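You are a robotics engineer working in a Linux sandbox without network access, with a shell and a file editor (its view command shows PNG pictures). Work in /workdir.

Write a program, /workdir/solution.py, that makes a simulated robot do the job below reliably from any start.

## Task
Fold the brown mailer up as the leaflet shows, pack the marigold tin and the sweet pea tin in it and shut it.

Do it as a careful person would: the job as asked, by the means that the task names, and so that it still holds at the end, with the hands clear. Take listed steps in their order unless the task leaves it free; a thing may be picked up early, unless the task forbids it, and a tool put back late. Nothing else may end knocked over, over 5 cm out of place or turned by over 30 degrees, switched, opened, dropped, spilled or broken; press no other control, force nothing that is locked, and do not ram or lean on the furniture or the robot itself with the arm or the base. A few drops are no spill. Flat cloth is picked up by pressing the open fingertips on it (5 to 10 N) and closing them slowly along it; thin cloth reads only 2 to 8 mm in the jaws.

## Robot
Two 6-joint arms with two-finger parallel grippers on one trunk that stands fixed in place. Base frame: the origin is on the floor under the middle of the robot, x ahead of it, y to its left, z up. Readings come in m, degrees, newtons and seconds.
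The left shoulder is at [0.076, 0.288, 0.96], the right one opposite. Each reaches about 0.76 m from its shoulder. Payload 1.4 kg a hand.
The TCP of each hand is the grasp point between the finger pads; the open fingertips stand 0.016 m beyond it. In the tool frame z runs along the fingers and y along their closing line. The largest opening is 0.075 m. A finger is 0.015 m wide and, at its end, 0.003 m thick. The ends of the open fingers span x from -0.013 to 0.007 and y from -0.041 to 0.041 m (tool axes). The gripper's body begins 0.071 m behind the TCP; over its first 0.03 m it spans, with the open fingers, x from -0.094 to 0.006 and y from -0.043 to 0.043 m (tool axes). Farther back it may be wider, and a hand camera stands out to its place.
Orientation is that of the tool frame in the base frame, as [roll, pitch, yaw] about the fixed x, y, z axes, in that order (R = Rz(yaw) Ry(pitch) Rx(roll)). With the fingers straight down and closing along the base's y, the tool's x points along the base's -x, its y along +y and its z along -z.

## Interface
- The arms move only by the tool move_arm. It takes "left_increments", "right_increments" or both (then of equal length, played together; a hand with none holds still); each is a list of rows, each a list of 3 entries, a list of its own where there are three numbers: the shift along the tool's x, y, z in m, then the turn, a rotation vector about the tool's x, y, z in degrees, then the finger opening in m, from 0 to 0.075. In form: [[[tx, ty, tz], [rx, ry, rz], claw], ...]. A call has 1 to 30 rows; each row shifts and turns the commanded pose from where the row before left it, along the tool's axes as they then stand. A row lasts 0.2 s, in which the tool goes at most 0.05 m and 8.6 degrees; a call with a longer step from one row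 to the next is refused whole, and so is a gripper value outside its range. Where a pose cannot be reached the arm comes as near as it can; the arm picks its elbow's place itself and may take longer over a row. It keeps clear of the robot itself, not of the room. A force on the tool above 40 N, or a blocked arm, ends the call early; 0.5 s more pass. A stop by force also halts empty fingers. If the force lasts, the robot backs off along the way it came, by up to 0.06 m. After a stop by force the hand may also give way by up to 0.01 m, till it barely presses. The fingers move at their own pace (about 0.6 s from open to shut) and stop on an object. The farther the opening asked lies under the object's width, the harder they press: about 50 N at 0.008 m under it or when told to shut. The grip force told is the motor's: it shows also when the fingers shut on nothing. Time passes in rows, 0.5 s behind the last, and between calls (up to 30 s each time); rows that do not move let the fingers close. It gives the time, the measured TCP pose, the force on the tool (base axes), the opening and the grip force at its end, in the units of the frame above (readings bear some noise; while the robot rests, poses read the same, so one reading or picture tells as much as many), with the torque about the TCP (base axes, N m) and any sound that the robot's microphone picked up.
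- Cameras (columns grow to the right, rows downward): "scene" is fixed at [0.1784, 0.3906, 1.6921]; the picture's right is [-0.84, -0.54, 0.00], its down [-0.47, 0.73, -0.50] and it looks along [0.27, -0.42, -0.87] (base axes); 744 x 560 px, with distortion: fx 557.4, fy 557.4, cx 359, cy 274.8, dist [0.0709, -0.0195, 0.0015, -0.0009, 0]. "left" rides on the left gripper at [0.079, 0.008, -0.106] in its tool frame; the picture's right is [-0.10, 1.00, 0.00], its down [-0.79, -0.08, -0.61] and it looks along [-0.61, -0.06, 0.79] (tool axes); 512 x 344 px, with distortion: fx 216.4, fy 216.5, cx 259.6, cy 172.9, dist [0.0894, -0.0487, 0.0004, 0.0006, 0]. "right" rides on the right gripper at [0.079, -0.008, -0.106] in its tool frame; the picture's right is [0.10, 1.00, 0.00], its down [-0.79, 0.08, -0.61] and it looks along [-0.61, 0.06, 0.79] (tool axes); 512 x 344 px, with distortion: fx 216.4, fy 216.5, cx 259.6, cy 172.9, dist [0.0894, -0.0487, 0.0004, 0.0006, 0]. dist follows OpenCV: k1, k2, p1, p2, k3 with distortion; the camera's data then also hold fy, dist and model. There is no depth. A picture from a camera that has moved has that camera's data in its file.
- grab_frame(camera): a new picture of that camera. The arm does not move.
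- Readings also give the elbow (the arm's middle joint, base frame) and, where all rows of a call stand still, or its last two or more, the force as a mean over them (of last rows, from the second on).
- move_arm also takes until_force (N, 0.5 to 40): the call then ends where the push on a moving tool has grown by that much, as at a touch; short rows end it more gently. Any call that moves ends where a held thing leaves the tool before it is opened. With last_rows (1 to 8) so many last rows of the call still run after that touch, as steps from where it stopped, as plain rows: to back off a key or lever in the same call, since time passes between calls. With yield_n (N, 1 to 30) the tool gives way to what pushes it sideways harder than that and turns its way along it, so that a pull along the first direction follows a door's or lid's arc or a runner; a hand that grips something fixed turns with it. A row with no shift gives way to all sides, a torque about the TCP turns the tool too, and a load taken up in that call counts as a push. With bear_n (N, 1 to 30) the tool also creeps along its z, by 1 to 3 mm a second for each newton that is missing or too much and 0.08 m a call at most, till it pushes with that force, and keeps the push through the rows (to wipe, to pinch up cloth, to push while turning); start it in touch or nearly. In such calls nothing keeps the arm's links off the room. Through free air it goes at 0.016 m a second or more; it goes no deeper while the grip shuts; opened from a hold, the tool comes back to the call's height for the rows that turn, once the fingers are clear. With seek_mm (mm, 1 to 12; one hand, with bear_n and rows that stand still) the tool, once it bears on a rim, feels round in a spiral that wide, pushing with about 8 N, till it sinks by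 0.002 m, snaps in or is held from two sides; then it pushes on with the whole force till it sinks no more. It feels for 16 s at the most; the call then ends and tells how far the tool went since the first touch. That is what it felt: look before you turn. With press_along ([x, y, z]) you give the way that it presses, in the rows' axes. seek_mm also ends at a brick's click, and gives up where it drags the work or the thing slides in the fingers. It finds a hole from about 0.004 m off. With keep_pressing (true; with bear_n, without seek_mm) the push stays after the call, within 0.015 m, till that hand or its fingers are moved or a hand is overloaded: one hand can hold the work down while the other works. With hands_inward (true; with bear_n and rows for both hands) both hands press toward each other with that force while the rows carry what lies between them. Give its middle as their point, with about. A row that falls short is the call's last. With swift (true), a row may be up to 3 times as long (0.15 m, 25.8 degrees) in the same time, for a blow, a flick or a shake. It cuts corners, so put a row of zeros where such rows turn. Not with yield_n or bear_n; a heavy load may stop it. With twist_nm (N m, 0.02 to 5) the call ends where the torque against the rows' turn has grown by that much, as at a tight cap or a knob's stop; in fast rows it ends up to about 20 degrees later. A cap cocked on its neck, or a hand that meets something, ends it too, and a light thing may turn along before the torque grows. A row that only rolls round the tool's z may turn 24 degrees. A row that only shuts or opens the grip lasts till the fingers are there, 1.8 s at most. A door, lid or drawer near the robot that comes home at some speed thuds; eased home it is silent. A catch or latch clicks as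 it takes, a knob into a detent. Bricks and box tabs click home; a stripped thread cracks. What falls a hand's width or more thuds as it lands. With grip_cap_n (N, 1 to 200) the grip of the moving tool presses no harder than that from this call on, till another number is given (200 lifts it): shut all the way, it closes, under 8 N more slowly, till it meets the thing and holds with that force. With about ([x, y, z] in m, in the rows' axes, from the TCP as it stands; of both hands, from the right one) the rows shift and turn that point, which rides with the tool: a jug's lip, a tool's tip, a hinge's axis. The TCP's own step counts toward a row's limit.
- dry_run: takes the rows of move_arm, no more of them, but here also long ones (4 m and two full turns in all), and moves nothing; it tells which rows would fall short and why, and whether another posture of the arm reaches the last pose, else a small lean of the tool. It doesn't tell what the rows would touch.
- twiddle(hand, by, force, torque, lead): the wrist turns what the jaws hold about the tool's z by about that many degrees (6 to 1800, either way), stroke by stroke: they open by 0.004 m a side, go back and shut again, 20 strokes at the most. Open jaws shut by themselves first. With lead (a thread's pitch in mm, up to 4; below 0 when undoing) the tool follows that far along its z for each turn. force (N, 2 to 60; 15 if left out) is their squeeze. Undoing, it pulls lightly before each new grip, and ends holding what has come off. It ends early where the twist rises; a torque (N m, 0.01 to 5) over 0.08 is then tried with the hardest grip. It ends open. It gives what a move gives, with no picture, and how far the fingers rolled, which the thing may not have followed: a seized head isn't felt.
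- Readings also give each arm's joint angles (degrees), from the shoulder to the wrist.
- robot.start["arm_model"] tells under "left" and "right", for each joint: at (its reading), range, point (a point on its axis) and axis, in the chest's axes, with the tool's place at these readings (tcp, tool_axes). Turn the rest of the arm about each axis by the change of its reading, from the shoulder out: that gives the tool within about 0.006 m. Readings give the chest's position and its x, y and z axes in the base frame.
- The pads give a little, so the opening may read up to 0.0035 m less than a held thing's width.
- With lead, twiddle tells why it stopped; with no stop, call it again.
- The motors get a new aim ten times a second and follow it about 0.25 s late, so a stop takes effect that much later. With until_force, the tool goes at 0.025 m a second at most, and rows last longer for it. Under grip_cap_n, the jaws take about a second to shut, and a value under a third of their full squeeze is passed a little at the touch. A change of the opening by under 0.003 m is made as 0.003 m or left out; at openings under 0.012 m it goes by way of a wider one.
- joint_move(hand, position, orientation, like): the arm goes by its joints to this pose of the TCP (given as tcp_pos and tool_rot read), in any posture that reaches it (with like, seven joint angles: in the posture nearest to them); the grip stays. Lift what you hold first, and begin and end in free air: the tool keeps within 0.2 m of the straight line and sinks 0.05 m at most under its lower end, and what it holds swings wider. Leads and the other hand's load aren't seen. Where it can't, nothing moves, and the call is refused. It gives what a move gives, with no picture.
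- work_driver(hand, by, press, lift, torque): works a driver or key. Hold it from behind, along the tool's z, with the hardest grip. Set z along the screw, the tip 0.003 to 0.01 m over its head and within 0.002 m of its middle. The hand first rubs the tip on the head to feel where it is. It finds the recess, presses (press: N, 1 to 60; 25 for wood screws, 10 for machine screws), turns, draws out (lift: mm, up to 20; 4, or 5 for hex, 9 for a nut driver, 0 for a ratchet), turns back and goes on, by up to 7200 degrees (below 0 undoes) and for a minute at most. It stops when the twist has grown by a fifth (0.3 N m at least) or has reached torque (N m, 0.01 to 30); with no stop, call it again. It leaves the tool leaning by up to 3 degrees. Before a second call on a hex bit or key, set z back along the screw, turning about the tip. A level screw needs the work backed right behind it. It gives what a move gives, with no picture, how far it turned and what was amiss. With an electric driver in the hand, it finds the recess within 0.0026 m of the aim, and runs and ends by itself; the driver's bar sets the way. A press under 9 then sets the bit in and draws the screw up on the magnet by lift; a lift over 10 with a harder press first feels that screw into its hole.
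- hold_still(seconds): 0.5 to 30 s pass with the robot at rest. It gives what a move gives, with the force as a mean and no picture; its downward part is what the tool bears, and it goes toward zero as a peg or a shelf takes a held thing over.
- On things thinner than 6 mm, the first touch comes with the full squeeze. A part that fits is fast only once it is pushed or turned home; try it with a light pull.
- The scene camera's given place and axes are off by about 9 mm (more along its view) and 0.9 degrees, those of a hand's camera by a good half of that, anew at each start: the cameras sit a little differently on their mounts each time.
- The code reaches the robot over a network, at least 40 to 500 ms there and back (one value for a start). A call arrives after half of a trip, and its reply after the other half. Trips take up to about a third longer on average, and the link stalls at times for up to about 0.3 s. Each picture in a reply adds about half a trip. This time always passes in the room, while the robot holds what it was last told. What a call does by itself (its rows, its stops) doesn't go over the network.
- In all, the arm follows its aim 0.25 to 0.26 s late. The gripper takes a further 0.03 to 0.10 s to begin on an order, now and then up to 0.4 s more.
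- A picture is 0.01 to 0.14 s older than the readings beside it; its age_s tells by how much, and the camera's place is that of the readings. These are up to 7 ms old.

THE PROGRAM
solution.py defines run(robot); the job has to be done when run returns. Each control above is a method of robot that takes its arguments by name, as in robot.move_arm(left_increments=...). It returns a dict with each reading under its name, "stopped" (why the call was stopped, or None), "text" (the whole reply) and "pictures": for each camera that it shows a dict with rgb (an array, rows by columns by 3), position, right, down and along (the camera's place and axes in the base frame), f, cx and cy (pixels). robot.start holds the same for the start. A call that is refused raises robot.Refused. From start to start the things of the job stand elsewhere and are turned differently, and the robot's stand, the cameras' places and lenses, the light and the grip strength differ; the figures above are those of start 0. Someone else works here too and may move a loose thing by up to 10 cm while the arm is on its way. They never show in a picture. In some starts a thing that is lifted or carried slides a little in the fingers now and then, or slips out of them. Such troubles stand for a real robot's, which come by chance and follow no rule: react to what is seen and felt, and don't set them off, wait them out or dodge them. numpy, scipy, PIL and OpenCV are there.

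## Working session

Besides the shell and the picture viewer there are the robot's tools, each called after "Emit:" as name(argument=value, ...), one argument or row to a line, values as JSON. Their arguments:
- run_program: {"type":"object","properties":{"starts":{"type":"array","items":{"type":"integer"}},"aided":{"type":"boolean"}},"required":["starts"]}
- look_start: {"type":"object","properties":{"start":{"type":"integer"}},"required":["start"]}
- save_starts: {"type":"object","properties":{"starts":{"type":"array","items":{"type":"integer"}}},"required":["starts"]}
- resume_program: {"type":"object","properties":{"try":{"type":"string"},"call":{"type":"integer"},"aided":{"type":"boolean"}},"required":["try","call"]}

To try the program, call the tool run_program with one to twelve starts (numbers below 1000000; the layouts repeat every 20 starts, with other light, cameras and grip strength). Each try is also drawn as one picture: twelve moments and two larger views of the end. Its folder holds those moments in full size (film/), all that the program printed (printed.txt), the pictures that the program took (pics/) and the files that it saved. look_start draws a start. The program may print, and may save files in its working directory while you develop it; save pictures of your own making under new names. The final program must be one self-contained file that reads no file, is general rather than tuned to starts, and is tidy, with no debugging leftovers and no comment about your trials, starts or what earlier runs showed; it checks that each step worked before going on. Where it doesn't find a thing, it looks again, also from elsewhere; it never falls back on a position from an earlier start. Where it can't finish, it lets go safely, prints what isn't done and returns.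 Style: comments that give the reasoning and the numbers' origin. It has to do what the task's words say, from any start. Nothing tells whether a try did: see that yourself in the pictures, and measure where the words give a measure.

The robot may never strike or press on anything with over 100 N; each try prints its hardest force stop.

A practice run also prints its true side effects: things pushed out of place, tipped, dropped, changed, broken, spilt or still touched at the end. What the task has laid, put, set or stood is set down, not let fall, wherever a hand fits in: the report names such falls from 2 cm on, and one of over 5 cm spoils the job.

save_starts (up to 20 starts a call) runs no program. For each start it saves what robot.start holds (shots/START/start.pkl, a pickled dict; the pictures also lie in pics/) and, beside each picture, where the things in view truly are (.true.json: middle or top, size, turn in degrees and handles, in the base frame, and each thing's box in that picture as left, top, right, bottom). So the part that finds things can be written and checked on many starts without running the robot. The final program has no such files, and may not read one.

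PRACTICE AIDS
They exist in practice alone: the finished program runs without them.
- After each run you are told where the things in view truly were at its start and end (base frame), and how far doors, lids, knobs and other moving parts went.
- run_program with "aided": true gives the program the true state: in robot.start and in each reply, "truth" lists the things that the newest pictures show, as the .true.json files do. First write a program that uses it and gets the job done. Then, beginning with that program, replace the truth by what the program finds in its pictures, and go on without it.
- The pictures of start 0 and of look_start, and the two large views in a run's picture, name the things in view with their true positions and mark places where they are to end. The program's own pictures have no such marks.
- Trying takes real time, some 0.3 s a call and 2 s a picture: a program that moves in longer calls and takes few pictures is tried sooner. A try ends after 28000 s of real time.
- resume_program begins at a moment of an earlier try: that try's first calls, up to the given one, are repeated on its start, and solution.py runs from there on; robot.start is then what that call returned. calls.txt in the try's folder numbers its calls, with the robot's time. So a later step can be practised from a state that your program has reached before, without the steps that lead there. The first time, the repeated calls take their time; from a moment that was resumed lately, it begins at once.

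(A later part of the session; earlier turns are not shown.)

```bash
cd /workdir; cat src/n_job.py src/o_run.py src/e_state.py src/e_things.py
```

```text
class Folder(Mover):
    """How each stroke is played."""

    def prise(self, name, grip):
        """As the jaws close, the inner tip draws the card against the outer one, and then sticks and slips by turns.
        The roll has to begin while it sticks, and before it has got far onto the flap, which it would hold down."""
        grip.play("near", step=20, free=True)
        grip.arm.settle()
        grip.play("land", step=3)
        tilt = 3
        for notches in range(6, -2, -1):
            grip.play([prise_key(name, notches, max(0, (notches - 5) * NOTCH), tilt, press=22)], step=3)
            tilt += np.clip(0.2 * (grip.arm.grip - 7), -0.6, 0.6)       # at about 7 N, both tips bear alike
            if notches <= 1 and grip.arm.grip >= 8:
                break
        grip.play(prise_roll(name, notches), swing=5.5)
        grip.play("away", step=8)

    def wedge(self, grip):
        grip.play("near", step=15, free=True)
        grip.arm.settle()
        grip.play("under", step=3)

    def overfold(self, grip, beyond):
        grip.play("over")
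        grip.insist("over", beyond)
        grip.play("back")
        grip.play("away", step=12)

    def raise_wall(self, grip):
        self.wedge(grip)
        grip.play("rise")
        if grip.insist("rise", -5, -Z) > 9:      # higher up, the fingertip would fold the lid instead
            raise Trouble("the fingertip does not slide down the wall")
        self.overfold(grip, 4)      # under 7 N the arm bends by about that much, which its readings do not show

    def fold_ear(self, grip):
        grip.play("near", step=15, free=True)
        grip.arm.settle()
        self.overfold(grip, 3)

    def square_wall(self, grip):
        grip.take_hold()
        grip.play("right")
        grip.let_go()

    def raise_flap(self, grip):
        self.wedge(grip)
        grip.play("rise")
        grip.play("back")
        grip.play("away", step=12)

    def roll_flap(self, side, grip):
        grip.play("near", step=15, free=True)
        grip.play("over")
        grip.play("down", step=4)
        clicks = grip.arm.clicks
        grip.play("shut")
        grip.pinch("shut", 4)
        for key in grip.stroke.runs["home"]:
            if grip.arm.clicks == clicks:
                grip.play([key])
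        grip.play(grip.stroke.runs["away"][:1])
        grip.let_go()
        if grip.arm.clicks > clicks:
            self.clicked.add(side)

    def press_home(self, side, grip):
        clicks = grip.arm.clicks
        grip.play("near", step=15, free=True)
        grip.arm.settle()
        grip.play("press", step=3)
        grip.let_go()
        if grip.arm.clicks > clicks:
            self.clicked.add(side)

    def fold_wing(self, grip):
        grip.play("near", step=15, free=True)
        grip.arm.settle()
        grip.play("sweep")
        grip.play("shut")
        grip.pinch("shut", 50)
        grip.let_go()

    def bend_tuck(self, grip):
        grip.play("near", step=15, free=True)
        grip.pinch("shut", 15)
        grip.play("bend", step=10, swing=7)
        grip.play("back", step=10, swing=7)
        grip.let_go()

    def packing(self, name, angles):
        """The step that puts a tin down: at one end of the box, or well beside the tin that is already there."""
        u = next((-np.sign(u) * np.clip(68 - abs(u), 36, 47) for u, _, _ in self.packed.values()), 72 * TINS.index(name) - 36)
        return Packing(angles, name, (u, -3), self)

    def reach_for(self, name, put):
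        """Brings the open hand over a tin, and follows it if the hand's camera shows it elsewhere."""
        step = self.packing(name, self.angles)
        grip = lambda G: Grip(self, put.arm, pick_stroke(self.things[name], self.box, [(G, 0)]), G)
        for _ in range(3):
            G = step.pick(put, self.box, self)[1]
            if G is None:
                raise Trouble(f"the {name} is out of reach")
            grip(G).come()
            before = self.things.pop(name).place[:3, 3]
            now = self.note_tin(name, self.look(put.arm.hand), before[:2], 120)
            if now is None or name in self.packed:
                break
            if np.linalg.norm(now - before) < 12:
                return grip(G)
        raise Trouble(f"the {name} is not where it was")

    def set_down(self, grip):
        grip.pinching = True
        grip.come()
        grip.arm.settle()
        grip.play("near", step=10)
        grip.play("down", step=3)
        grip.arm.load = np.zeros((0, 3))
        grip.let_go()

    def pack(self, name, put):
        arm, pick = put.arm, self.reach_for(name, put)
        holding = lambda: 2 * TIN_RADIUS - 12 < arm.gap < 2 * TIN_RADIUS + 5
        pick.play("near", step=15, free=True)
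        arm.settle()
        pick.play("down")
        pick.pinch("down", 25)
        tin = self.things.pop(name)
        if not holding():
            pick.let_go()
            raise Trouble(f"the {name} was missed")
        arm.load = apply(inverse(arm.pose()) @ tin.place, ring(TIN_RADIUS, tin.height - TIN_HEIGHT))
        try:
            pick.play("away", step=12)
            put.pinching = True
            put.come()
            self.aim_at_box(arm)
        except Trouble:
            if holding():
                self.set_down(pick)
            raise
        finally:
            if not holding():
                arm.load = np.zeros((0, 3))
        if not holding():
            raise Trouble(f"the {name} has slipped out")
        self.set_down(put)
        self.note_tin(name, self.look(arm.hand), self.box[:2, 3], 120)

    def lower_lid(self, grip):
        grip.play("near", step=15, free=True)
        grip.play("draw")
        grip.play("away")

    def shut_lid(self, grip):
        grip.play("near", step=15, free=True)
        grip.arm.settle()
        grip.play("draw", step=5)
        grip.play("press", step=4)
        grip.play("away", step=12)


# `done` is asked with the degrees that a fold may fall short by; `guesses` are the folds after a success and after usual failures;
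# `before` are the folds at its beginning if all goes as expected.
Task = namedtuple("Task", "name done step work guesses before")
SIDES = ("left", "right")
ATTEMPTS = 8


class Job(Folder):
    """Always does the first thing that the pictures show to be still undone."""

    def __init__(self, robot):
        super().__init__(robot)
        self.tasks, self.clicked, self.passed = [], set(), set()
        self.list_tasks()

    def add(self, name, done, step, work, *guesses):
        before = {name: angle for task in self.tasks for guess in task.guesses[:1] for name, angle in guess.items()}
        self.tasks.append(Task(name, done, step, work, guesses, before))

    def past(self, *limits):
        """A test for any one of some folds, or of sums of folds, being past its angle."""
        return lambda ease: any(sum(self.angles.get(name, 0) for name in names) > angle - ease for *names, angle in limits)

    def list_tasks(self):
        """In the leaflet's order, after the four free edges have been prised off the table."""
        for name, *roots in (("left inner", "left outer"), ("right inner", "right outer"), ("front", "front"), ("tuck", "back", "lid")):
            self.add(f"prise the {name} flap", self.past((name, 9), (*roots, 25)), partial(prise_step, name),
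                     partial(self.prise, name), {name: 12})
        ears = lambda wall: {f"{side} {wall} ear": -38 for side in SIDES}
        wings = {f"{side} wing": 0 for side in SIDES}
        self.add("straighten the lid", lambda ease: self.angles.get("back", 0) > 55 or self.angles.get("lid", 0) < 35,
                 straighten_step, self.bend_tuck, {"back": 26, "lid": -3, "tuck": 3})
        self.add("raise the back wall", self.past(("back", 83), ("left back ear", 15)), partial(wall_step, "back"), self.raise_wall,
                 {"back": 92, "lid": -7, "tuck": 10, **wings, **ears("back")}, {"back": 16, "lid": 90, "tuck": -10})
        self.add("raise the front wall", self.past(("front", 83), ("left front ear", 15)), partial(wall_step, "front"), self.raise_wall,
                 {"front": 95, **ears("front")})
        for side, wall in product(SIDES, ("back", "front")):
            name = f"{side} {wall} ear"
            self.add(f"fold the {name} in", self.past((name, 68), (f"{side} outer", 25)), partial(ear_step, name),
                     self.fold_ear, {name: 85})
        for wall in ("back", "front"):
            self.add(f"square the {wall} wall", lambda ease, wall=wall: self.square(wall), partial(square_step, wall),
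                     self.square_wall, {wall: 89})
        for side in SIDES:      # an outer wall only stays up once its inner wall has latched
            self.add(f"raise the {side} flap", self.past((f"{side} outer", 30), (f"{side} top", f"{side} inner", HOOKED + 8)),
                     partial(flap_step, side), self.raise_flap, side_angles(side, 48, 10, 15))
            self.add(f"roll the {side} flap in", lambda ease, side=side: self.stands(side), partial(roll_step, side),
                     partial(self.roll_flap, side), side_angles(side, 90, 90, 90), side_angles(side, 55, 42, 62))
            self.add(f"press the {side} side home", lambda ease, side=side: f"{side} inner" in self.locked,
                     partial(home_step, side), partial(self.press_home, side), side_angles(side, 90, 90, 90))
        for side in SIDES:
            self.add(f"fold the {side} wing", self.past((f"{side} wing", 92), ("lid", 15)), partial(wing_step, side),
                     self.fold_wing, {f"{side} wing": 97, "lid": -5})
        self.add("bend the tuck", self.past(("tuck", 42), ("lid", 15)), tuck_step, self.bend_tuck, {"lid": -23, "tuck": 49})
        for name in TINS:
            self.add(f"pack the {name}", lambda ease, name=name: name in self.packed, partial(self.packing, name),
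                     partial(self.pack, name))
        self.add("lower the lid", self.past(("lid", 15)), lower_step, self.lower_lid, {"lid": 26, "tuck": 50})
        self.add("shut the lid", self.past(("lid", 84)), lid_step, self.shut_lid,
                 {"lid": 90, "tuck": 90, "left wing": 92, "right wing": 92}, {"lid": 50, "tuck": 60})

    def undone(self):
        """Each attempt makes a task 1 degree easier. Folds are seen to about 2 degrees, so one that has passed gets 4 more."""
        return [task for task in self.tasks if not task.done(len(self.tried[task.name]) + 4 * (task.name in self.passed))]

    def attempt(self, task, later):
        try:
            grip, holder = self.arrange(task, later)
        finally:
            self.tried[task.name].append(placement(self.box))
        self.begin(grip, holder)
        self.guesses = list(task.guesses)
        task.work(grip)
        if holder:
            holder.let_go()

    def square(self, wall):
        """A side flap only rolls over the ears and latches if their wall stands at 86 degrees or more. Then it holds it."""
        return self.angles.get(wall, 0) > 86.5 - len(self.tried[f"square the {wall} wall"]) or any(map(self.stands, SIDES))

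    def stands(self, side):
        outer, top, inner = (self.angles.get(f"{side} {part}", 0) for part in ("outer", "top", "inner"))
        return outer > 80 and (side in self.clicked or outer + top + inner > 235)

    def take_stock(self):
        """A side counts as latched when it stands and its tabs have clicked, or have been pressed on twice.
        Once both are, they hold the front and the back wall square as well."""
        for arm in self.arms.values():
            self.withdraw(arm)
        self.inspect()
        for side in SIDES:
            if self.stands(side) and (side in self.clicked or len(self.tried[f"press the {side} side home"]) > 1):
                both = all(f"{other} inner" in self.locked for other in SIDES if other != side)
                self.locked.update({name: 90 for name in side_angles(side, 90, 90, 90) if both or side in name})
        self.angles.update(self.locked)
        for name in TINS:
            if name not in self.things and name not in self.packed:
                self.seek_tin(name, [self.look("scene")])

    def finish(self):
        self.survey()
        while self.undone():
            task, *later = self.undone()
            self.passed.update(earlier.name for earlier in self.tasks[:self.tasks.index(task)])
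            if len(self.tried[task.name]) == ATTEMPTS:
                raise Trouble(f"{ATTEMPTS} attempts to {task.name} have failed")
            try:
                self.attempt(task, later)
            except Trouble as trouble:
                print(f"Could not {task.name}: {trouble}.")
            self.take_stock()

    def stand_clear(self):
        """Lowers what a hand may still hold till it rests, lets go, and takes both hands away."""
        for arm in self.arms.values():
            if len(arm.load):
                with suppress(Trouble):
                    arm.move(raised(arm.goal(), TABLE - apply(arm.goal(), arm.load)[:, 2].min()), step=5, until_force=15)
                arm.load = np.zeros((0, 3))
                arm.move(arm.pose(), 75)
            self.withdraw(arm)
        for arm in self.arms.values():
            with suppress(Trouble):
                self.park(arm)


def run(robot):
    job = Job(robot)
    try:
        job.finish()
    except (Trouble, robot.Refused) as trouble:
        print(f"Stopped: {trouble}. Not done: {', '.join(task.name for task in job.undone())}.")
    job.stand_clear()
# Ever finer searches for the box's x, y and yaw: how far each goes either way, and in what steps.
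SEARCHES = [((260, 400, 180), (20, 20, 12)), ((120, 120, 40), (12, 12, 8)), ((24, 24, 8), (4, 4, 2)), ((4, 4, 2), (1, 1, 1))]
STRAY = 0.15    # what it costs a fold, in well seen edge samples, to be a degree off the expected
FIXED = np.full(3 + len(HINGES), 1e-3)


def swung(shape, views, name, changes):
    """Tries one fold at other angles; the outer panels swing along, or keep their heading."""
    children = [child for child in shape.angles if PANELS[child][0] == name and np.array_equal(PANELS[child][2], PANELS[name][2])]
    tried = [(change, {name: shape.angles[name] + change, **{child: shape.angles[child] - change for child in kept}})
             for change in changes for kept in ([[], children] if children and change else [[]])]
    shapes = [(change, Shape(shape.box, {**shape.angles, **folds})) for change, folds in tried]
    return max(shapes, key=lambda pair: pair[1].score(views) - STRAY * abs(pair[0]))[1]


def estimate(expected, views, worked, locked, searches):
    """The state near the expected one that the views bear out best: its merit, its shape, and the views set right.

    A fit that looks far for its edges finds folds that have moved, but may also drag them to false edges. So one that
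    only sets the cameras right competes with it, and the winner's folds are tried elsewhere: far off, if they were `worked`.
    """
    def fitted(shape, views, doubt, reaches):
        shape, _, views = fit(shape, views, doubt, reaches)
        return shape.score(views) - STRAY * sum(abs(shape.angles[name] - angle) for name, angle in expected.angles.items()), shape, views

    marks = thinned(card_points(expected.angles, RIMS), 20), 1
    place = narrow_down(views, lambda view: view.evidence, marks, placement(expected.box), *searches)[0]
    shape = max(expected, Shape(placed(*place), expected.angles), key=lambda shape: shape.score(views))
    free = [name for name in HINGES if name in shape.angles and name not in locked]
    doubt = [8, 8, 3] + [1e-3 if name not in free else 10 if name in worked and "top" not in name else 4 for name in HINGES]
    still = fitted(shape, views, np.r_[doubt[:3], FIXED[3:]], (10, 7, 5, 3))
    best = max(fitted(*still[1:], doubt, (3, 2, 2)), fitted(shape, views, doubt, (10, 7, 5, 3, 2, 2)), key=itemgetter(0))
    for names, changes in ((worked, range(-48, 49, 8)), (free, range(-12, 13, 4)), (free, (-6, -3, 0, 3, 6))):
        shape = best[1]
        for name in free:
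            if name in names and "top" not in name:     # the top is too narrow to tell its fold from the next
                shape = swung(shape, best[2], name, changes)
        best = max(best, fitted(shape, best[2], doubt, (5, 3, 2, 2)), key=itemgetter(0))
    return best


def agreement(shape, views):
    """The share of the edges that the views have where this state puts them, and how many could be judged."""
    clear, weight = np.hstack([shape.edges(view, 2)[3:] for view in views])
    return clear @ weight / (weight.sum() + 1), weight.sum()


TINS = ("marigold tin", "sweet pea tin")


def ring(radius, height, count=16):
    return np.array([(radius * cos(a), radius * sin(a), height) for a in np.arange(count) * 360 / count])


def pattern(inside, outside):
    """Points for `search`, with signs that make a perfect match come to 1 in each view."""
    count = len(inside) + len(outside)
    return np.vstack([inside, outside]), np.repeat((count / len(inside), -count / len(outside)), (len(inside), len(outside)))


def narrow_down(views, image, marks, place, *stages):
    for spans, steps in stages:
        place, share = search(views, image, marks[0], place, spans, steps, marks[1])
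    return place, share


def lid_colours(name, view):
    """Pictures that are 1 on a tin's lid. The sweet pea's is purple. The marigold's is orange: redder than yellow cloth,
    and warmer than card, though by how much depends on the exposure."""
    if name == "marigold tin":
        red = np.clip((view.redness - 0.28 * view.warmth) / 0.07, 0, 1)
        return [red * np.clip((view.warmth - level) / 0.17, 0, 1) for level in (0.4, 0.57, 0.76)]
    return [np.clip((view.redness - 0.42 * view.warmth - 0.14) / 0.12, 0, 1) * (view.warmth < 0.25) * (view.light > -1.7)]


def find_tin(name, view, near, span, foot):
    """A lid shows as a ring of colour round its white label. Returns the tin's place, or None."""
    top, found = foot + TIN_HEIGHT, []
    rough = np.vstack([ring(23, top - 2), ring(38, top - 4), ring(5, top, 4)]), np.repeat((2.25, -2.25, -5.4), (16, 16, 4))
    fine = pattern(ring(24, top - 4, 40), ring(29, top - 4, 40))
    for colour in lid_colours(name, view):
        place, share = narrow_down([view], lambda view: colour, rough, (*near, 0), ((span, span, 0), (4, 4, 1)))
        found.append((share, narrow_down([view], lambda view: colour, fine, place, ((5, 5, 0), (0.5, 0.5, 1)))[0]))
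    share, place = max(found, key=itemgetter(0))
    return placed(*place) if share > 0.3 else None


def find_board(views, near):
    """The 110 x 200 mm board under the tins, by its card-coloured rim; None if that does not show."""
    rim = lambda u, v: [(a * u, b * v, BOARD) for a, b in product(np.linspace(-1, 1, 7), repeat=2) if 1 in (abs(a), abs(b))]
    place, share = narrow_down(views, lambda view: view.card / 2, pattern(rim(48, 93), rim(66, 111)), near,
                               ((104, 104, 36), (8, 8, 6)), ((6, 6, 4), (2, 2, 2)))
    return placed(*place) if share > 0.45 else None


def find_leaflet(views, near):
    """The middle of the leaflet's foot, or None. The sheet is 434 mm wide and leans back by 30 degrees;
    its nine drawings, 138 mm apart and 88 above each other, are darker than the paper between them."""
    on_sheet = lambda spots: [((up + b) * sin(30), across + a, (up + b) * cos(30))
                              for across in (-138, 0, 138) for up in (50, 138, 226) for a, b in spots]
    marks = pattern(on_sheet(list(product((-18, 0, 18), (-14, 4)))), on_sheet([(-62, -24), (62, -24), (-62, 8), (62, 8), (50, 36)]))
    place, share = narrow_down(views, lambda view: -np.clip(view.light, -0.8, 0.6) * view.known, marks, near,
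                               ((150, 210, 32), (15, 21, 8)), ((15, 18, 6), (5, 6, 2)))
    return placed(*place) if share > 0.2 else None


def find_edge(views, blank):
    """The x of the table's near edge: the line before the blank's middle where most views change from smooth grey."""
    xs, ys = blank[0] - np.arange(80, 230, 2.0), np.arange(-350, 351, 10.0)
    best = 0, xs[0]
    for slant in np.arange(-0.06, 0.061, 0.01):
        spots, total = grid(xs, blank[1] + ys, TABLE) + np.outer(slant * ys, X), 0
        for view in views:
            light, warmth, known = (read_at(image, view.pixels(spots + vec(-4, 4, 12)[:, None, None, None] * X))
                                    for image in (view.light, view.warmth, view.known))
            step = np.minimum(abs(np.diff(light, axis=0)) + 2 * abs(np.diff(warmth, axis=0)), 0.25)
            total += ((step[0] - step[1]) * (known.min(0) > 0.9) * (abs(warmth[1]) < 0.12) * (warmth[0] < 0.35)).sum(1)
        best = max(best, (total.max(), xs[total.argmax()] + 150 * abs(slant)))
    return best[1] if best[0] > 4 else xs[0]
```

```bash
cd /workdir; cat src/d_cam.py src/d_fit.py src/z1.py src/x_dev.py
```

```text
def camera_pose(picture):
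    axes = np.c_[picture["right"], picture["down"], picture["along"]]
    return pose(1000 * np.array(picture["position"]), Rotation.from_matrix(axes).as_matrix())


def project(picture, camera, points):
    local = (np.asarray(points, float) - camera[:3, 3]) @ camera[:3, :3]
    depth = np.maximum(local[..., 2], 1)
    x, y = local[..., 0] / depth, local[..., 1] / depth
    k1, k2, p1, p2, k3 = picture["dist"]
    r2 = np.minimum(x * x + y * y, 2.2)       # beyond the picture's corners the polynomial would fold back
    radial = 1 + r2 * (k1 + r2 * (k2 + r2 * k3))
    xd = x * radial + 2 * p1 * x * y + p2 * (r2 + 2 * x * x)
    yd = y * radial + p1 * (r2 + 2 * y * y) + 2 * p2 * x * y
    return np.stack([picture["f"] * xd + picture["cx"], picture["fy"] * yd + picture["cy"]], -1)


def read_at(image, pixels):
    """The image's values between its pixels, and 0 outside it."""
    flat = pixels.reshape(-1, 2).astype(np.float32)
    rows = np.resize(flat, (len(flat) // 4096 + 1, min(len(flat), 4096) or 1, 2))      # remap wants a picture's shape
    return cv2.remap(image, rows, None, cv2.INTER_LINEAR).ravel()[:len(flat)].reshape(pixels.shape[:-1])


def grid(xs, ys, z):
    return np.stack(np.broadcast_arrays(np.asarray(xs, float)[:, None], ys, z), -1)


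class View:
    """A picture and its camera's pose. Colours are logarithms of ratios, which shadow and exposure leave alone,
    and count from the grey table's (the `cast`). Card is then 0.4 to 0.9 warmer than the table."""

    def __init__(self, picture, camera, doubt, robot_parts, cast=None):
        self.picture, self.camera, self.doubt = picture, camera, np.repeat(doubt, 3)
        red, green, blue = np.log(cv2.GaussianBlur(picture["rgb"].astype(np.float32), (0, 0), 0.6) + 8).transpose(2, 0, 1)
        self.light = (red + green + blue) / 3
        covered = self.cover(robot_parts)
        spots = self.pixels(grid(np.arange(230, 520, 6), np.arange(-300, 500, 6), TABLE))
        spots = spots[read_at(1 - covered.astype(np.float32), spots) > 0.99]
        light, warmth, redness = (read_at(image, spots) for image in (self.light, red - blue, red - green))
        if cast is None:
            bright = light > np.median(light) - 0.3
            grey = bright & (abs(warmth - np.percentile(warmth[bright], 20)) < 0.1)
            cast = np.median(warmth[grey]), np.median(redness[grey])
        self.cast, self.warmth, self.redness = cast, red - blue - cast[0], red - green - cast[1]
        grey = abs(warmth - cast[0]) < 0.1
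        table = np.percentile(light[grey], 70) if grey.sum() > 200 else np.percentile(self.light, 90)
        self.light -= table
        brown = (self.warmth > 0.3) & (self.light > -2)
        # Card only gets warmer than 0.7 in deep shade. The robot's dark parts are wider than a line of shadow.
        garish = (self.warmth > 0.55 - 0.55 * self.light) & (self.warmth > 0.75) | (abs(self.redness - 0.42 * self.warmth) > 0.2)
        odd = cv2.morphologyEx((garish | ~brown & (self.light < -0.75)).astype(np.uint8), cv2.MORPH_OPEN, np.ones((5, 5)))
        self.known = 1 - cv2.dilate((odd | covered & ~brown).astype(np.float32), np.ones((3, 3)))
        self.card = np.clip(self.warmth / 0.21 - 1, -1, 1) * self.known     # 1 on card, -1 off it, 0 where one can't tell
        self.evidence = self.card

    def pixels(self, points):
        return project(self.picture, self.camera, points)

    def discount(self, bare):
        """Floor, wood and print may look like card, so its colour only counts in front of the bare table."""
        picture, (height, width) = self.picture, self.light.shape
        matrix = np.array([[picture["f"], 0, picture["cx"]], [0, picture["fy"], picture["cy"]], Z])
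        pixels = grid(np.arange(1.5, height, 4), np.arange(1.5, width, 4), 0)[..., 1::-1]
        flat = cv2.undistortPoints(pixels.reshape(-1, 1, 2).copy(), matrix, np.array(picture["dist"]))[:, 0]
        rays = np.c_[flat, np.ones(len(flat))] @ self.camera[:3, :3].T
        spots = self.camera[:3, 3] + rays * (TABLE - self.camera[2, 3]) / np.minimum(rays[:, 2:], -1e-3)
        self.evidence = np.minimum(self.card, cv2.resize(bare(spots).reshape(pixels.shape[:2]).astype(np.float32), (width, height)))

    def cover(self, parts):
        """The pixels that these convex things cover, each given by points on it."""
        mask = np.zeros(self.light.shape, np.uint8)
        for points in parts:
            points = points[(points - self.camera[:3, 3]) @ self.camera[:3, 2] > 12]
            if len(points) > 2:
                cv2.fillConvexPoly(mask, cv2.convexHull(np.clip(self.pixels(points), -3000, 3000).astype(np.int32)), 1)
        return mask > 0
NAMES = list(PANELS)
HINGES = NAMES[1:]
LABEL_CORNER = vec(-200, -110)


def panel_labels():
    """A map of the flat blank, 2 pixels to the mm, with each panel's number; -1 is no card."""
    labels = np.full((750, 800), -1, np.int32)
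    for k, name in enumerate(NAMES):
        cv2.fillPoly(labels, [np.round(2 * (corners(name)[:, :2] - LABEL_CORNER)).astype(np.int32)], k)
    return labels


LABELS = panel_labels()


def label_at(points):
    u, v = np.moveaxis(np.round(2 * (np.clip(points[..., :2], LABEL_CORNER, (199, 264)) - LABEL_CORNER)).astype(int), -1, 0)
    return LABELS[v, u]


def descends(name, hinge):
    return name is not None and (name == hinge or descends(PANELS[name][0], hinge))


def edge_samples(pitch=4):
    """Points along all edges, creases counted once: the panel, the point, the way out, and the panel next to it."""
    samples = []
    for k, name in enumerate(NAMES):
        rim = corners(name)
        sense = np.sign(np.cross(rim, np.roll(rim, -1, 0))[:, 2].sum())
        for a, b in zip(rim, np.roll(rim, -1, 0)):
            count, out = round(np.linalg.norm(b - a) / pitch), sense * np.cross(unit(b - a), Z)
            for point in a + np.outer((np.arange(count) + 0.5) / max(count, 1), b - a):
                beside = label_at(point + 2.5 * out)
                if beside < 0 or PANELS[NAMES[beside]][0] != name:
                    samples.append((k, point, out, beside))
    return map(np.array, zip(*samples))


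EDGE_PANEL, EDGE_POINT, EDGE_OUT, EDGE_BESIDE = edge_samples()
MOVED_BY = np.array([[descends(name, hinge) for hinge in HINGES] for name in NAMES])[EDGE_PANEL]


class Shape:
    """The box in one state, in the base frame."""

    def __init__(self, box, angles):
        self.box, self.angles = box, angles
        self.poses = box @ np.array(list(panel_poses(angles).values()))
        level = self.poses[:, :3, 2] @ self.poses[:, :3, 2].T > cos(20)
        self.used = (EDGE_BESIDE < 0) | ~level[EDGE_PANEL, EDGE_BESIDE]       # a flat crease or slit hardly shows
        T = self.poses[EDGE_PANEL[self.used]]
        self.points = (T[:, :3, :3] @ EDGE_POINT[self.used, :, None])[..., 0] + T[:, :3, 3]
        self.out, self.normal = (T[:, :3, :3] @ EDGE_OUT[self.used, :, None])[..., 0], T[:, :3, 2]

    def hits(self, eye, points):
        """For each panel and each ray from the eye: how far behind the ray's point it meets the panel, else nan."""
        R, origin = self.poses[:, :3, :3], self.poses[:, None, :3, 3]
        start, rays = (eye - origin) @ R, (points - eye) @ R
        reach = (CARD / 2 - start[..., 2]) / np.where(rays[..., 2] == 0, 1e-9, rays[..., 2])
        met = (reach > 0) & (label_at(start + reach[..., None] * rays) == np.arange(len(R))[:, None])
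        return np.where(met, (reach - 1) * np.linalg.norm(points - eye, axis=1), np.nan)

    def edges(self, view, reach):
        """Looks across each visible edge, up to `reach` pixels either way, for where the picture has it.

        Returns which samples these are, their pixels per mm across the edge (as a vector in the base frame),
        how many pixels further out the edge is seen, and how clearly, from 0 to 1.
        """
        eye = view.camera[:3, 3]
        at = view.pixels(self.points)
        seen = np.nonzero((read_at(view.known, at) > 0.5) & ((self.points - eye) @ view.camera[:3, 2] > 40))[0]
        seen = seen[~(self.hits(eye, self.points[seen]) < -1.2).any(0)]
        points, at, out = self.points[seen], at[seen], self.out[seen]
        rate = np.stack([view.pixels(points + 0.1 * axis) - at for axis in (X, Y, Z)], -1) / 0.1
        along = (rate @ np.cross(out, self.normal[seen])[..., None])[..., 0]
        across = along[:, ::-1] * [1, -1] / (np.linalg.norm(along, axis=1, keepdims=True) + 1e-9)
        slope = (across[:, None] @ rate)[:, 0]
        sense = np.where((slope * out).sum(1) < 0, -1, 1)[:, None]
        across, slope = across * sense, slope * sense
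        at = at + across * CARD / 2 * abs((slope * self.normal[seen]).sum(1, keepdims=True))
        beyond = points + 3 * slope / (slope ** 2).sum(1, keepdims=True)
        inner = ~np.isnan(self.hits(eye, beyond)).all(0)      # there is more card behind, so only its shade differs
        steps = np.arange(-reach - 2, reach + 2.1, 0.5)
        lines = at[:, None] + steps[:, None] * across[:, None]
        card, light, known = (read_at(image, lines) for image in (view.card, view.light, view.known))
        drop = np.where(inner[:, None], abs(light[:, 1:-5] - light[:, 5:-1]) / 0.22 * (np.minimum(card[:, :-6], card[:, 6:]) > 0),
                        (card[:, :-6] - card[:, 6:]) / 1.3) * (np.minimum(known[:, :-6], known[:, 6:]) > 0.9)
        peaks = (drop[:, 1:-1] >= drop[:, :-2]) & (drop[:, 1:-1] >= drop[:, 2:])
        offsets = steps[4:-4]
        clear = np.clip(drop[:, 1:-1], 0, 1) * peaks * (1 - 0.5 * (offsets / reach) ** 2)
        k, rows = clear.argmax(1), np.arange(len(seen))
        a, b, c = (drop[rows, k + i] for i in range(3))
        finer = np.clip(0.25 * (c - a) / np.maximum(2 * b - a - c, 1e-6), -0.25, 0.25)
        size = np.minimum(np.linalg.norm(along, axis=1) * 4 / 2.5, 1)      # samples under 2.5 pixels apart tell less
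        judged = known[:, [len(steps) // 2 - 4, len(steps) // 2 + 4]].min(1) > 0.5
        # Shades differ all over the card, so an inner edge is only told from its neighbours at close range.
        return seen, slope, offsets[k] + finer, clear[rows, k], size * judged * np.where(inner, 0.6 * (reach < 7), 1)

    def outline(self, view):
        """The pixels that the box covers."""
        mask = np.zeros(view.light.shape, np.uint8)
        for T, rim in zip(self.poses, RIMS.values()):
            points = apply(T, rim)
            points = points[(points - view.camera[:3, 3]) @ view.camera[:3, 2] > 15]
            if len(points) > 2:
                cv2.fillPoly(mask, [np.round(4 * np.clip(view.pixels(points), -3000, 3000)).astype(np.int32)], 1, shift=2)
        return mask

    def score(self, views, reach=3):
        """How well the views bear this state out: card under its outline, and edges where it has them."""
        total = 0
        for view in views:
            clear, weight = self.edges(view, reach)[3:]
            total += (weight * (clear - 0.4)).sum() + cv2.sumElems(view.evidence * self.outline(view))[0] / 25
        return total

    def rates(self, seen, slope):
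        """Pixels across each edge per unit of the box's x, y and yaw and of each fold angle."""
        points = self.points[seen]
        pivots = np.array([self.box[:3, 3]] + [apply(T, (*PANELS[name][1], CARD / 2)) for name, T in zip(HINGES, self.poses[1:])])
        axes = np.array([Z] + [T[:3, :3] @ PANELS[name][2] for name, T in zip(HINGES, self.poses[1:])])
        turns = np.radians((np.cross(axes, points[:, None] - pivots) * slope[:, None]).sum(2))
        return np.c_[slope[:, :2], turns[:, 0], turns[:, 1:] * MOVED_BY[self.used][seen]]


def fit(shape, views, doubt, reaches=(8, 5, 3, 2, 2)):
    """Draws the model's edges onto the pictures' by least squares, and lets each camera give by its own doubt.

    `doubt` says how far x, y, yaw and each fold angle may be off. Returns the new shape, the covariance of all
    that was fitted, and the views with their cameras set right.
    """
    views, count = [copy(view) for view in views], len(doubt)
    cameras, place = [view.camera for view in views], placement(shape.box)
    first = np.array([shape.angles.get(name, 0) for name in HINGES])
    prior = np.concatenate([doubt] + [view.doubt for view in views]) ** -2.0
    change = np.zeros(len(prior))
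    for reach in reaches:
        normal, pull = np.diag(prior), -prior * change
        for k, view in enumerate(views):
            seen, slope, miss, clear, weight = shape.edges(view, reach)
            rates = np.zeros((len(seen), len(prior)))
            rates[:, :count] = shape.rates(seen, slope)
            rates[:, count + 6 * k:][:, :6] = -np.c_[slope, np.radians(np.cross(shape.points[seen] - view.camera[:3, 3], slope))]
            # Neighbouring samples err alike, so each counts as good to 1.5 pixels only.
            weight = weight * np.clip(2 * clear - 0.3, 0, 1) / (1 + (2.5 * miss / reach) ** 2) / 1.5 ** 2
            normal, pull = normal + rates.T @ (weight[:, None] * rates), pull + rates.T @ (weight * miss)
        change += np.linalg.solve(normal, pull)
        shape = Shape(placed(*place + change[:3]), {name: angle for name, angle in zip(HINGES, first + change[3:count])
                                                      if name in shape.angles})
        for view, camera, six in zip(views, cameras, change[count:].reshape(-1, 6)):
            view.camera = nudge(camera, six)
    return shape, np.linalg.inv(normal), views


def search(views, image, points, place, spans, steps, signs=1):
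    """Tries a pattern of points all round a place. Returns where the images that `image` draws from the views
    are highest at the points (lowest, where the sign is negative), and the sum of each view's mean there."""
    xs, ys, yaws = (at + np.arange(-span, span + 0.1, step) for at, span, step in zip(place, spans, steps))
    images, spots = [image(view) for view in views], grid(xs, ys, TABLE)[:, :, None]
    shares = np.array([sum((read_at(image, view.pixels(spots + points @ turn(Z, yaw).T)) * signs).mean(2)
                           for view, image in zip(views, images)) for yaw in yaws])
    yaw, x, y = np.unravel_index(shares.argmax(), shares.shape)
    return vec(xs[x], ys[y], yaws[yaw]), shares.max()




import time, traceback
class W: pass
TN={'front':'front wall','back':'back wall','lid':'lid','tuck':'tuck flap'}
for s_ in('left','right'): TN.update({s_+' outer':s_+' outer wall',s_+' top':s_+' wall top',s_+' inner':s_+' inner wall',s_+' wing':s_+' lid wing',s_+' front ear':s_+' front ear',s_+' back ear':s_+' back ear'})
def short(n): return ''.join(w[0] for w in n.split() if w!='the')
LOG=[]
def say(*a): LOG.append(' '.join(map(str,a)))
def ints(v): return ','.join('%.0f'%x for x in v)
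_agree=agreement
def agreement(*a): W.agree=r=_agree(*a); return r
_choose=Stroke.choose
class Dev(Job):
    HELP=False; ev=[]; K=None; last={}; stop=None; cks=()
    def mock(B): return hasattr(type(B.robot.r),'mock')
    def aided(B): return 'brown mailer' in B.robot.truth
    def true(B): R=B.robot; return B.K@R.box(),{n:R.truth[t]['now'] for n,t in TN.items() if t in R.truth}
    def look(B,camera):
        v=Job.look(B,camera); B.robot.pics[-1].update(camera=v.camera,doubt=B.doubts[camera],cast=v.cast); return v
    def survey(B):
        Job.survey(B)
        if B.mock(): B.edge=B.box[0,3]-125
        B.K=B.box@inverse(B.robot.box()) if B.aided() else None
        say('survey',B.robot.n,ints(placement(B.box)),'edge %.0f'%B.edge,*[short(n)+' '+ints(placement(t.place)) for n,t in B.things.items()],'scene',B.doubts['scene'][0])
    def event(B,kind,f):
        e=dict(kind=kind,box=B.box,angles=dict(B.angles),guesses=list(B.guesses),trail=list(B.trail),locked=dict(B.locked),things=deepcopy(B.things),edge=B.edge,first=len(B.robot.pics),n=B.robot.n,task=B.task); B.ev.append(e); bad=None
        try: f()
        except Trouble as t: bad=t
        e.update(last=len(B.robot.pics),got=(B.box,dict(B.angles)),agree=W.agree,true=B.true() if B.K is not None else None); return e,bad
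    def inspect(B):
        if B.mock():
            M=B.robot.r; M.box=B.box; M.angles.update(B.guesses[0] if B.guesses else {}); B.clicked|=set(SIDES); B.angles={n:np.float64(a) for n,a in {**M.angles,**B.locked}.items()}; B.guesses=[]; B.trail=[]
            return
        e,bad=B.event('inspect',lambda:Job.inspect(B)); o=[]
        if e['true']:
            box,A=e['true']; d=placement(inverse(box)@B.box); err={n:B.angles.get(n,0)-a for n,a in A.items() if TN[n] in B.robot.now}
            for s_ in SIDES:
                if s_+' top' in err and s_+' inner' in err: err[s_+' inner']+=err.pop(s_+' top')
            o=['%s=%.0f'%(short(n),a) for n,a in A.items() if abs(a-B.last.get(n,0))>3 and not B.last.update({n:a})]+['|']+['%s%+.0f'%(short(n),x) for n,x in err.items() if abs(x)>5]
            if abs(d*[1,1,3]).max()>10: o.append('d'+ints(d))
            if B.robot.truth['brown mailer']['tilt']: o.append('TILT%s'%B.robot.truth['brown mailer']['tilt'])
            if B.HELP and not B.mock() and (bad or max(map(abs,err.values()),default=0)>12 or abs(d*[1,1,3]).max()>25):
                o.append('HELP'); B.angles={n:a for n,a in A.items() if n in B.angles}|B.locked; B.guesses=[]; B.trail=[]; bad=None; B.box=box if abs(d*[1,1,3]).max()>12 else B.box
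        else: o=['%s=%.0f'%(short(n),a) for n,a in B.angles.items() if abs(a-B.last.get(n,0))>4 and not B.last.update({n:a})]
        slid=haul(placement(e['box']),placement(B.box))
        say(' ',len(B.ev)-1,'%.2f'%W.agree[0]+'*'*((e['last']-e['first'])//3-1),*o,'slid%.0f'%slid if slid>12 else '')
        if bad: raise bad
    def aim_at_box(B,arm):
        if B.mock(): return
        e,bad=B.event('aim',lambda:Job.aim_at_box(B,arm)); d=haul(placement(e['box']),placement(B.box))
        if W.agree[0]<.5 or d>8: say('  aim',len(B.ev)-1,'%.2f/%.0f'%W.agree,'%.0f'%d)
        if bad and not(B.HELP and e['true'] and haul(placement(e['true'][0]),placement(B.box))<25): raise bad
    def slide_toward(B,goal): say('  to',ints(goal)); Job.slide_toward(B,goal)
    def note_tin(B,name,view,near,span):
        if B.mock() and B.task.startswith('pack') and span==120 and np.allclose(near,B.box[:2,3]): B.packed[name]=vec(72*TINS.index(name)-36,0,0); return
        r=Job.note_tin(B,name,view,near,span)
        if B.task: say('  tin',None if r is None else ints(B.packed.get(name,r)[:2]))
        return r
    def attempt(B,task,later):
        B.task=task.name; R=B.robot; save_state(B); say('%d %s'%(R.n,short(task.name)))
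        if B.stop and B.stop(task): raise KeyboardInterrupt
        try: Job.attempt(B,task,later)
        except Trouble as t: say('  !',str(t)[:110],[f.name for f in traceback.extract_tb(t.__traceback__)][2:5]); raise
    def begin(B,grip,holder=None):
        say('  '+grip.arm.hand[0],'%.0f'%np.degrees(np.arccos(-grip.G[2,2]))+'~%d'%B.leeway*bool(B.leeway)); return Job.begin(B,grip,holder)
def save_state(B):
    d={k:v for k,v in B.__dict__.items() if k not in('robot','arms','tasks','charts','stop','ev','survey')}; R=B.robot
    arms={h:{k:v for k,v in a.__dict__.items() if k not in('robot','chain','partner')}|{'chain':a.chain.__dict__} for h,a in B.arms.items()}
    d['things']={n:t.__dict__ for n,t in B.things.items()}; W.states[R.n]=pickle.dumps(dict(n=R.n,arms=arms,obj=d,truth=R.truth))
def thing(d): t=Thing.__new__(Thing); t.__dict__.update(d); return t
from copy import deepcopy
W.states={}
def make(robot):
    if 'CK' in globals():
        R,d=restore(robot); B=Dev.__new__(Dev); B.leeway=0; B.passed=set(); B.__dict__.update(d); B.robot=R; B.arms=R.arms; B.things={n:thing(t) for n,t in d['things'].items()}; B.charts={}; B.tasks=[]; B.list_tasks(); B.survey=lambda:None
    else: R=Spy(robot); B=Dev(R); R.arms=B.arms; B.task=''; B.last={}
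    B.ev=[]; return R,B
def run(robot):
    R,B=make(robot); t=time.process_time(); end='DONE'
    if 'setup' in globals(): setup(B)
    try:
        with redirect_stdout(out:=io.StringIO()):
            try: B.finish()
            except (Trouble,robot.Refused) as e: end='STOP %s'%e
            B.stand_clear()
    except KeyboardInterrupt: end='halted'
    except Exception as e: end='CRASH %r %s'%(e,[(f.name,f.line[:80]) for f in traceback.extract_tb(e.__traceback__)][-3:])
    open('out.txt','w').write(out.getvalue())
    for e in B.ev: e['things']={n:t.__dict__ for n,t in e['things'].items()}
    R.save(); pickle.dump(B.ev,open('ev.pkl','wb')); pickle.dump(W.states,open('states.pkl','wb'))
    open('story.txt','w').write(''.join((' ;'+l[1:] if l[0]==' ' else '\n'+l).rstrip() for l in LOG).replace(';  ',';').replace('; ',';')+'\n'+end+'\n')
    print(end,R.n,'calls, cpu %.0f'%(time.process_time()-t),'again:',{short(k):len(v) for k,v in B.tried.items() if len(v)>1},'help',sum('HELP' in l for l in LOG))
import io
from contextlib import redirect_stdout
import pickle, base64, zlib
np.set_printoptions(precision=1, suppress=True, linewidth=200)
class Spy:
    def __init__(s, robot): s.r=robot; s.start=robot.start; s.Refused=robot.Refused; s.n=0; s.log=[]; s.pics=[]; s.truth={}; s.arms={}; s.note(robot.start); s.tag=''
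    def note(s, r):
        s.now={t['name'].replace('brown mailer ',''):t for t in r.get('truth') or []}; s.truth.update(s.now)
    def __getattr__(s, name):
        f=getattr(s.r,name)
        def g(**kw):
            r=f(**kw); s.n+=1; s.note(r)
            for l in r.get('text','').split('\n'):
                if any(w in l.lower() for w in('click','thud','sound','heard','crack')): say('  ['+l[:60].replace('heard: ','')+']')
            if name=='grab_frame':
                s.pics.append(dict(cam=kw['camera'],tag=s.tag,n=s.n,pic=r['pictures'][kw['camera']],truth=dict(s.truth),fresh=list(s.now),arms={h:dict(q=a.q.copy(),told=a.told.copy(),T=a.pose(),gap=a.gap,mount=getattr(a,'mount',None)) for h,a in s.arms.items()}))
            elif name!='dry_run':
                s.log.append(dict(n=s.n,name=name,kw={k:v for k,v in kw.items() if 'incr' not in k},hand=[k[:-11] for k in kw if 'incr' in k],cmd={h:a.command.copy() for h,a in s.arms.items()},aim={h:a.aim.copy() for h,a in s.arms.items()},way={h:a.way.copy() for h,a in s.arms.items()},r={k:v for k,v in r.items() if k not in('truth','text','pictures')}))
            return r
        return g
    def angles(s):
        return ' '.join('%s=%.0f'%(''.join(w[0] for w in n.split()),t['now']) for n,t in s.now.items() if 'now' in t and abs(t['now'])>.5)
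    def box(s):
        m=s.truth['brown mailer']; return pose([m['centre'][0]*1e3,m['centre'][1]*1e3,740],turn(Z,s.yaw()))
    def yaw(s):
        y=s.truth['brown mailer']['yaw']; ys=[y]
        for n,o in(('back wall',0),('front wall',180),('left outer wall',-90),('right outer wall',90),('lid',0),('tuck flap',0)):
            if n in s.now: a=s.now[n]['axis']; ys.append(y+(np.degrees(np.arctan2(a[1],a[0]))+o-y+180)%360-180)
        return np.median(ys)
    def save(s):
        pickle.dump(s.pics,open('log.pkl','wb')); pickle.dump(s.log,open('mov.pkl','wb'))
def hand(yaw=0, lean=(0,0)):
    return from_rotvec([-lean[1],lean[0],0])@turn(Z,yaw)@np.diag([-1.,1,-1])
def tip(p,R,pt=(0,0,16)): return pose(np.array(p,float)-R@np.array(pt,float),R)
def checkpoint(R,name,obj):
    arms={h:{k:v for k,v in a.__dict__.items() if k not in('robot','chain','partner')}|{'chain':a.chain.__dict__} for h,a in R.arms.items()}
    pickle.dump(dict(n=R.n,arms=arms,obj=obj,truth=R.truth),open('ck_%s.pkl'%name,'wb')); print('CK',name,R.n)
def restore(robot):
    ck=pickle.loads(zlib.decompress(base64.b64decode(CK))); R=Spy(robot); R.n=ck['n']; R.truth={**ck['truth'],**R.truth}
    for h,d in ck['arms'].items():
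        a=Arm.__new__(Arm); a.__dict__.update(d); a.robot=R; a.refused=getattr(a,'refused',[]); a.push=np.r_[a.push,0,0,0][:6]; a.chain=Chain.__new__(Chain); a.chain.__dict__.update(d['chain']); R.arms[h]=a
    R.arms['left'].partner=R.arms['right']; R.arms['right'].partner=R.arms['left']
    return R,ck['obj']
def snap(R,cam,tag=''):
    R.tag=tag; return R.grab_frame(camera=cam)['pictures'][cam]
```

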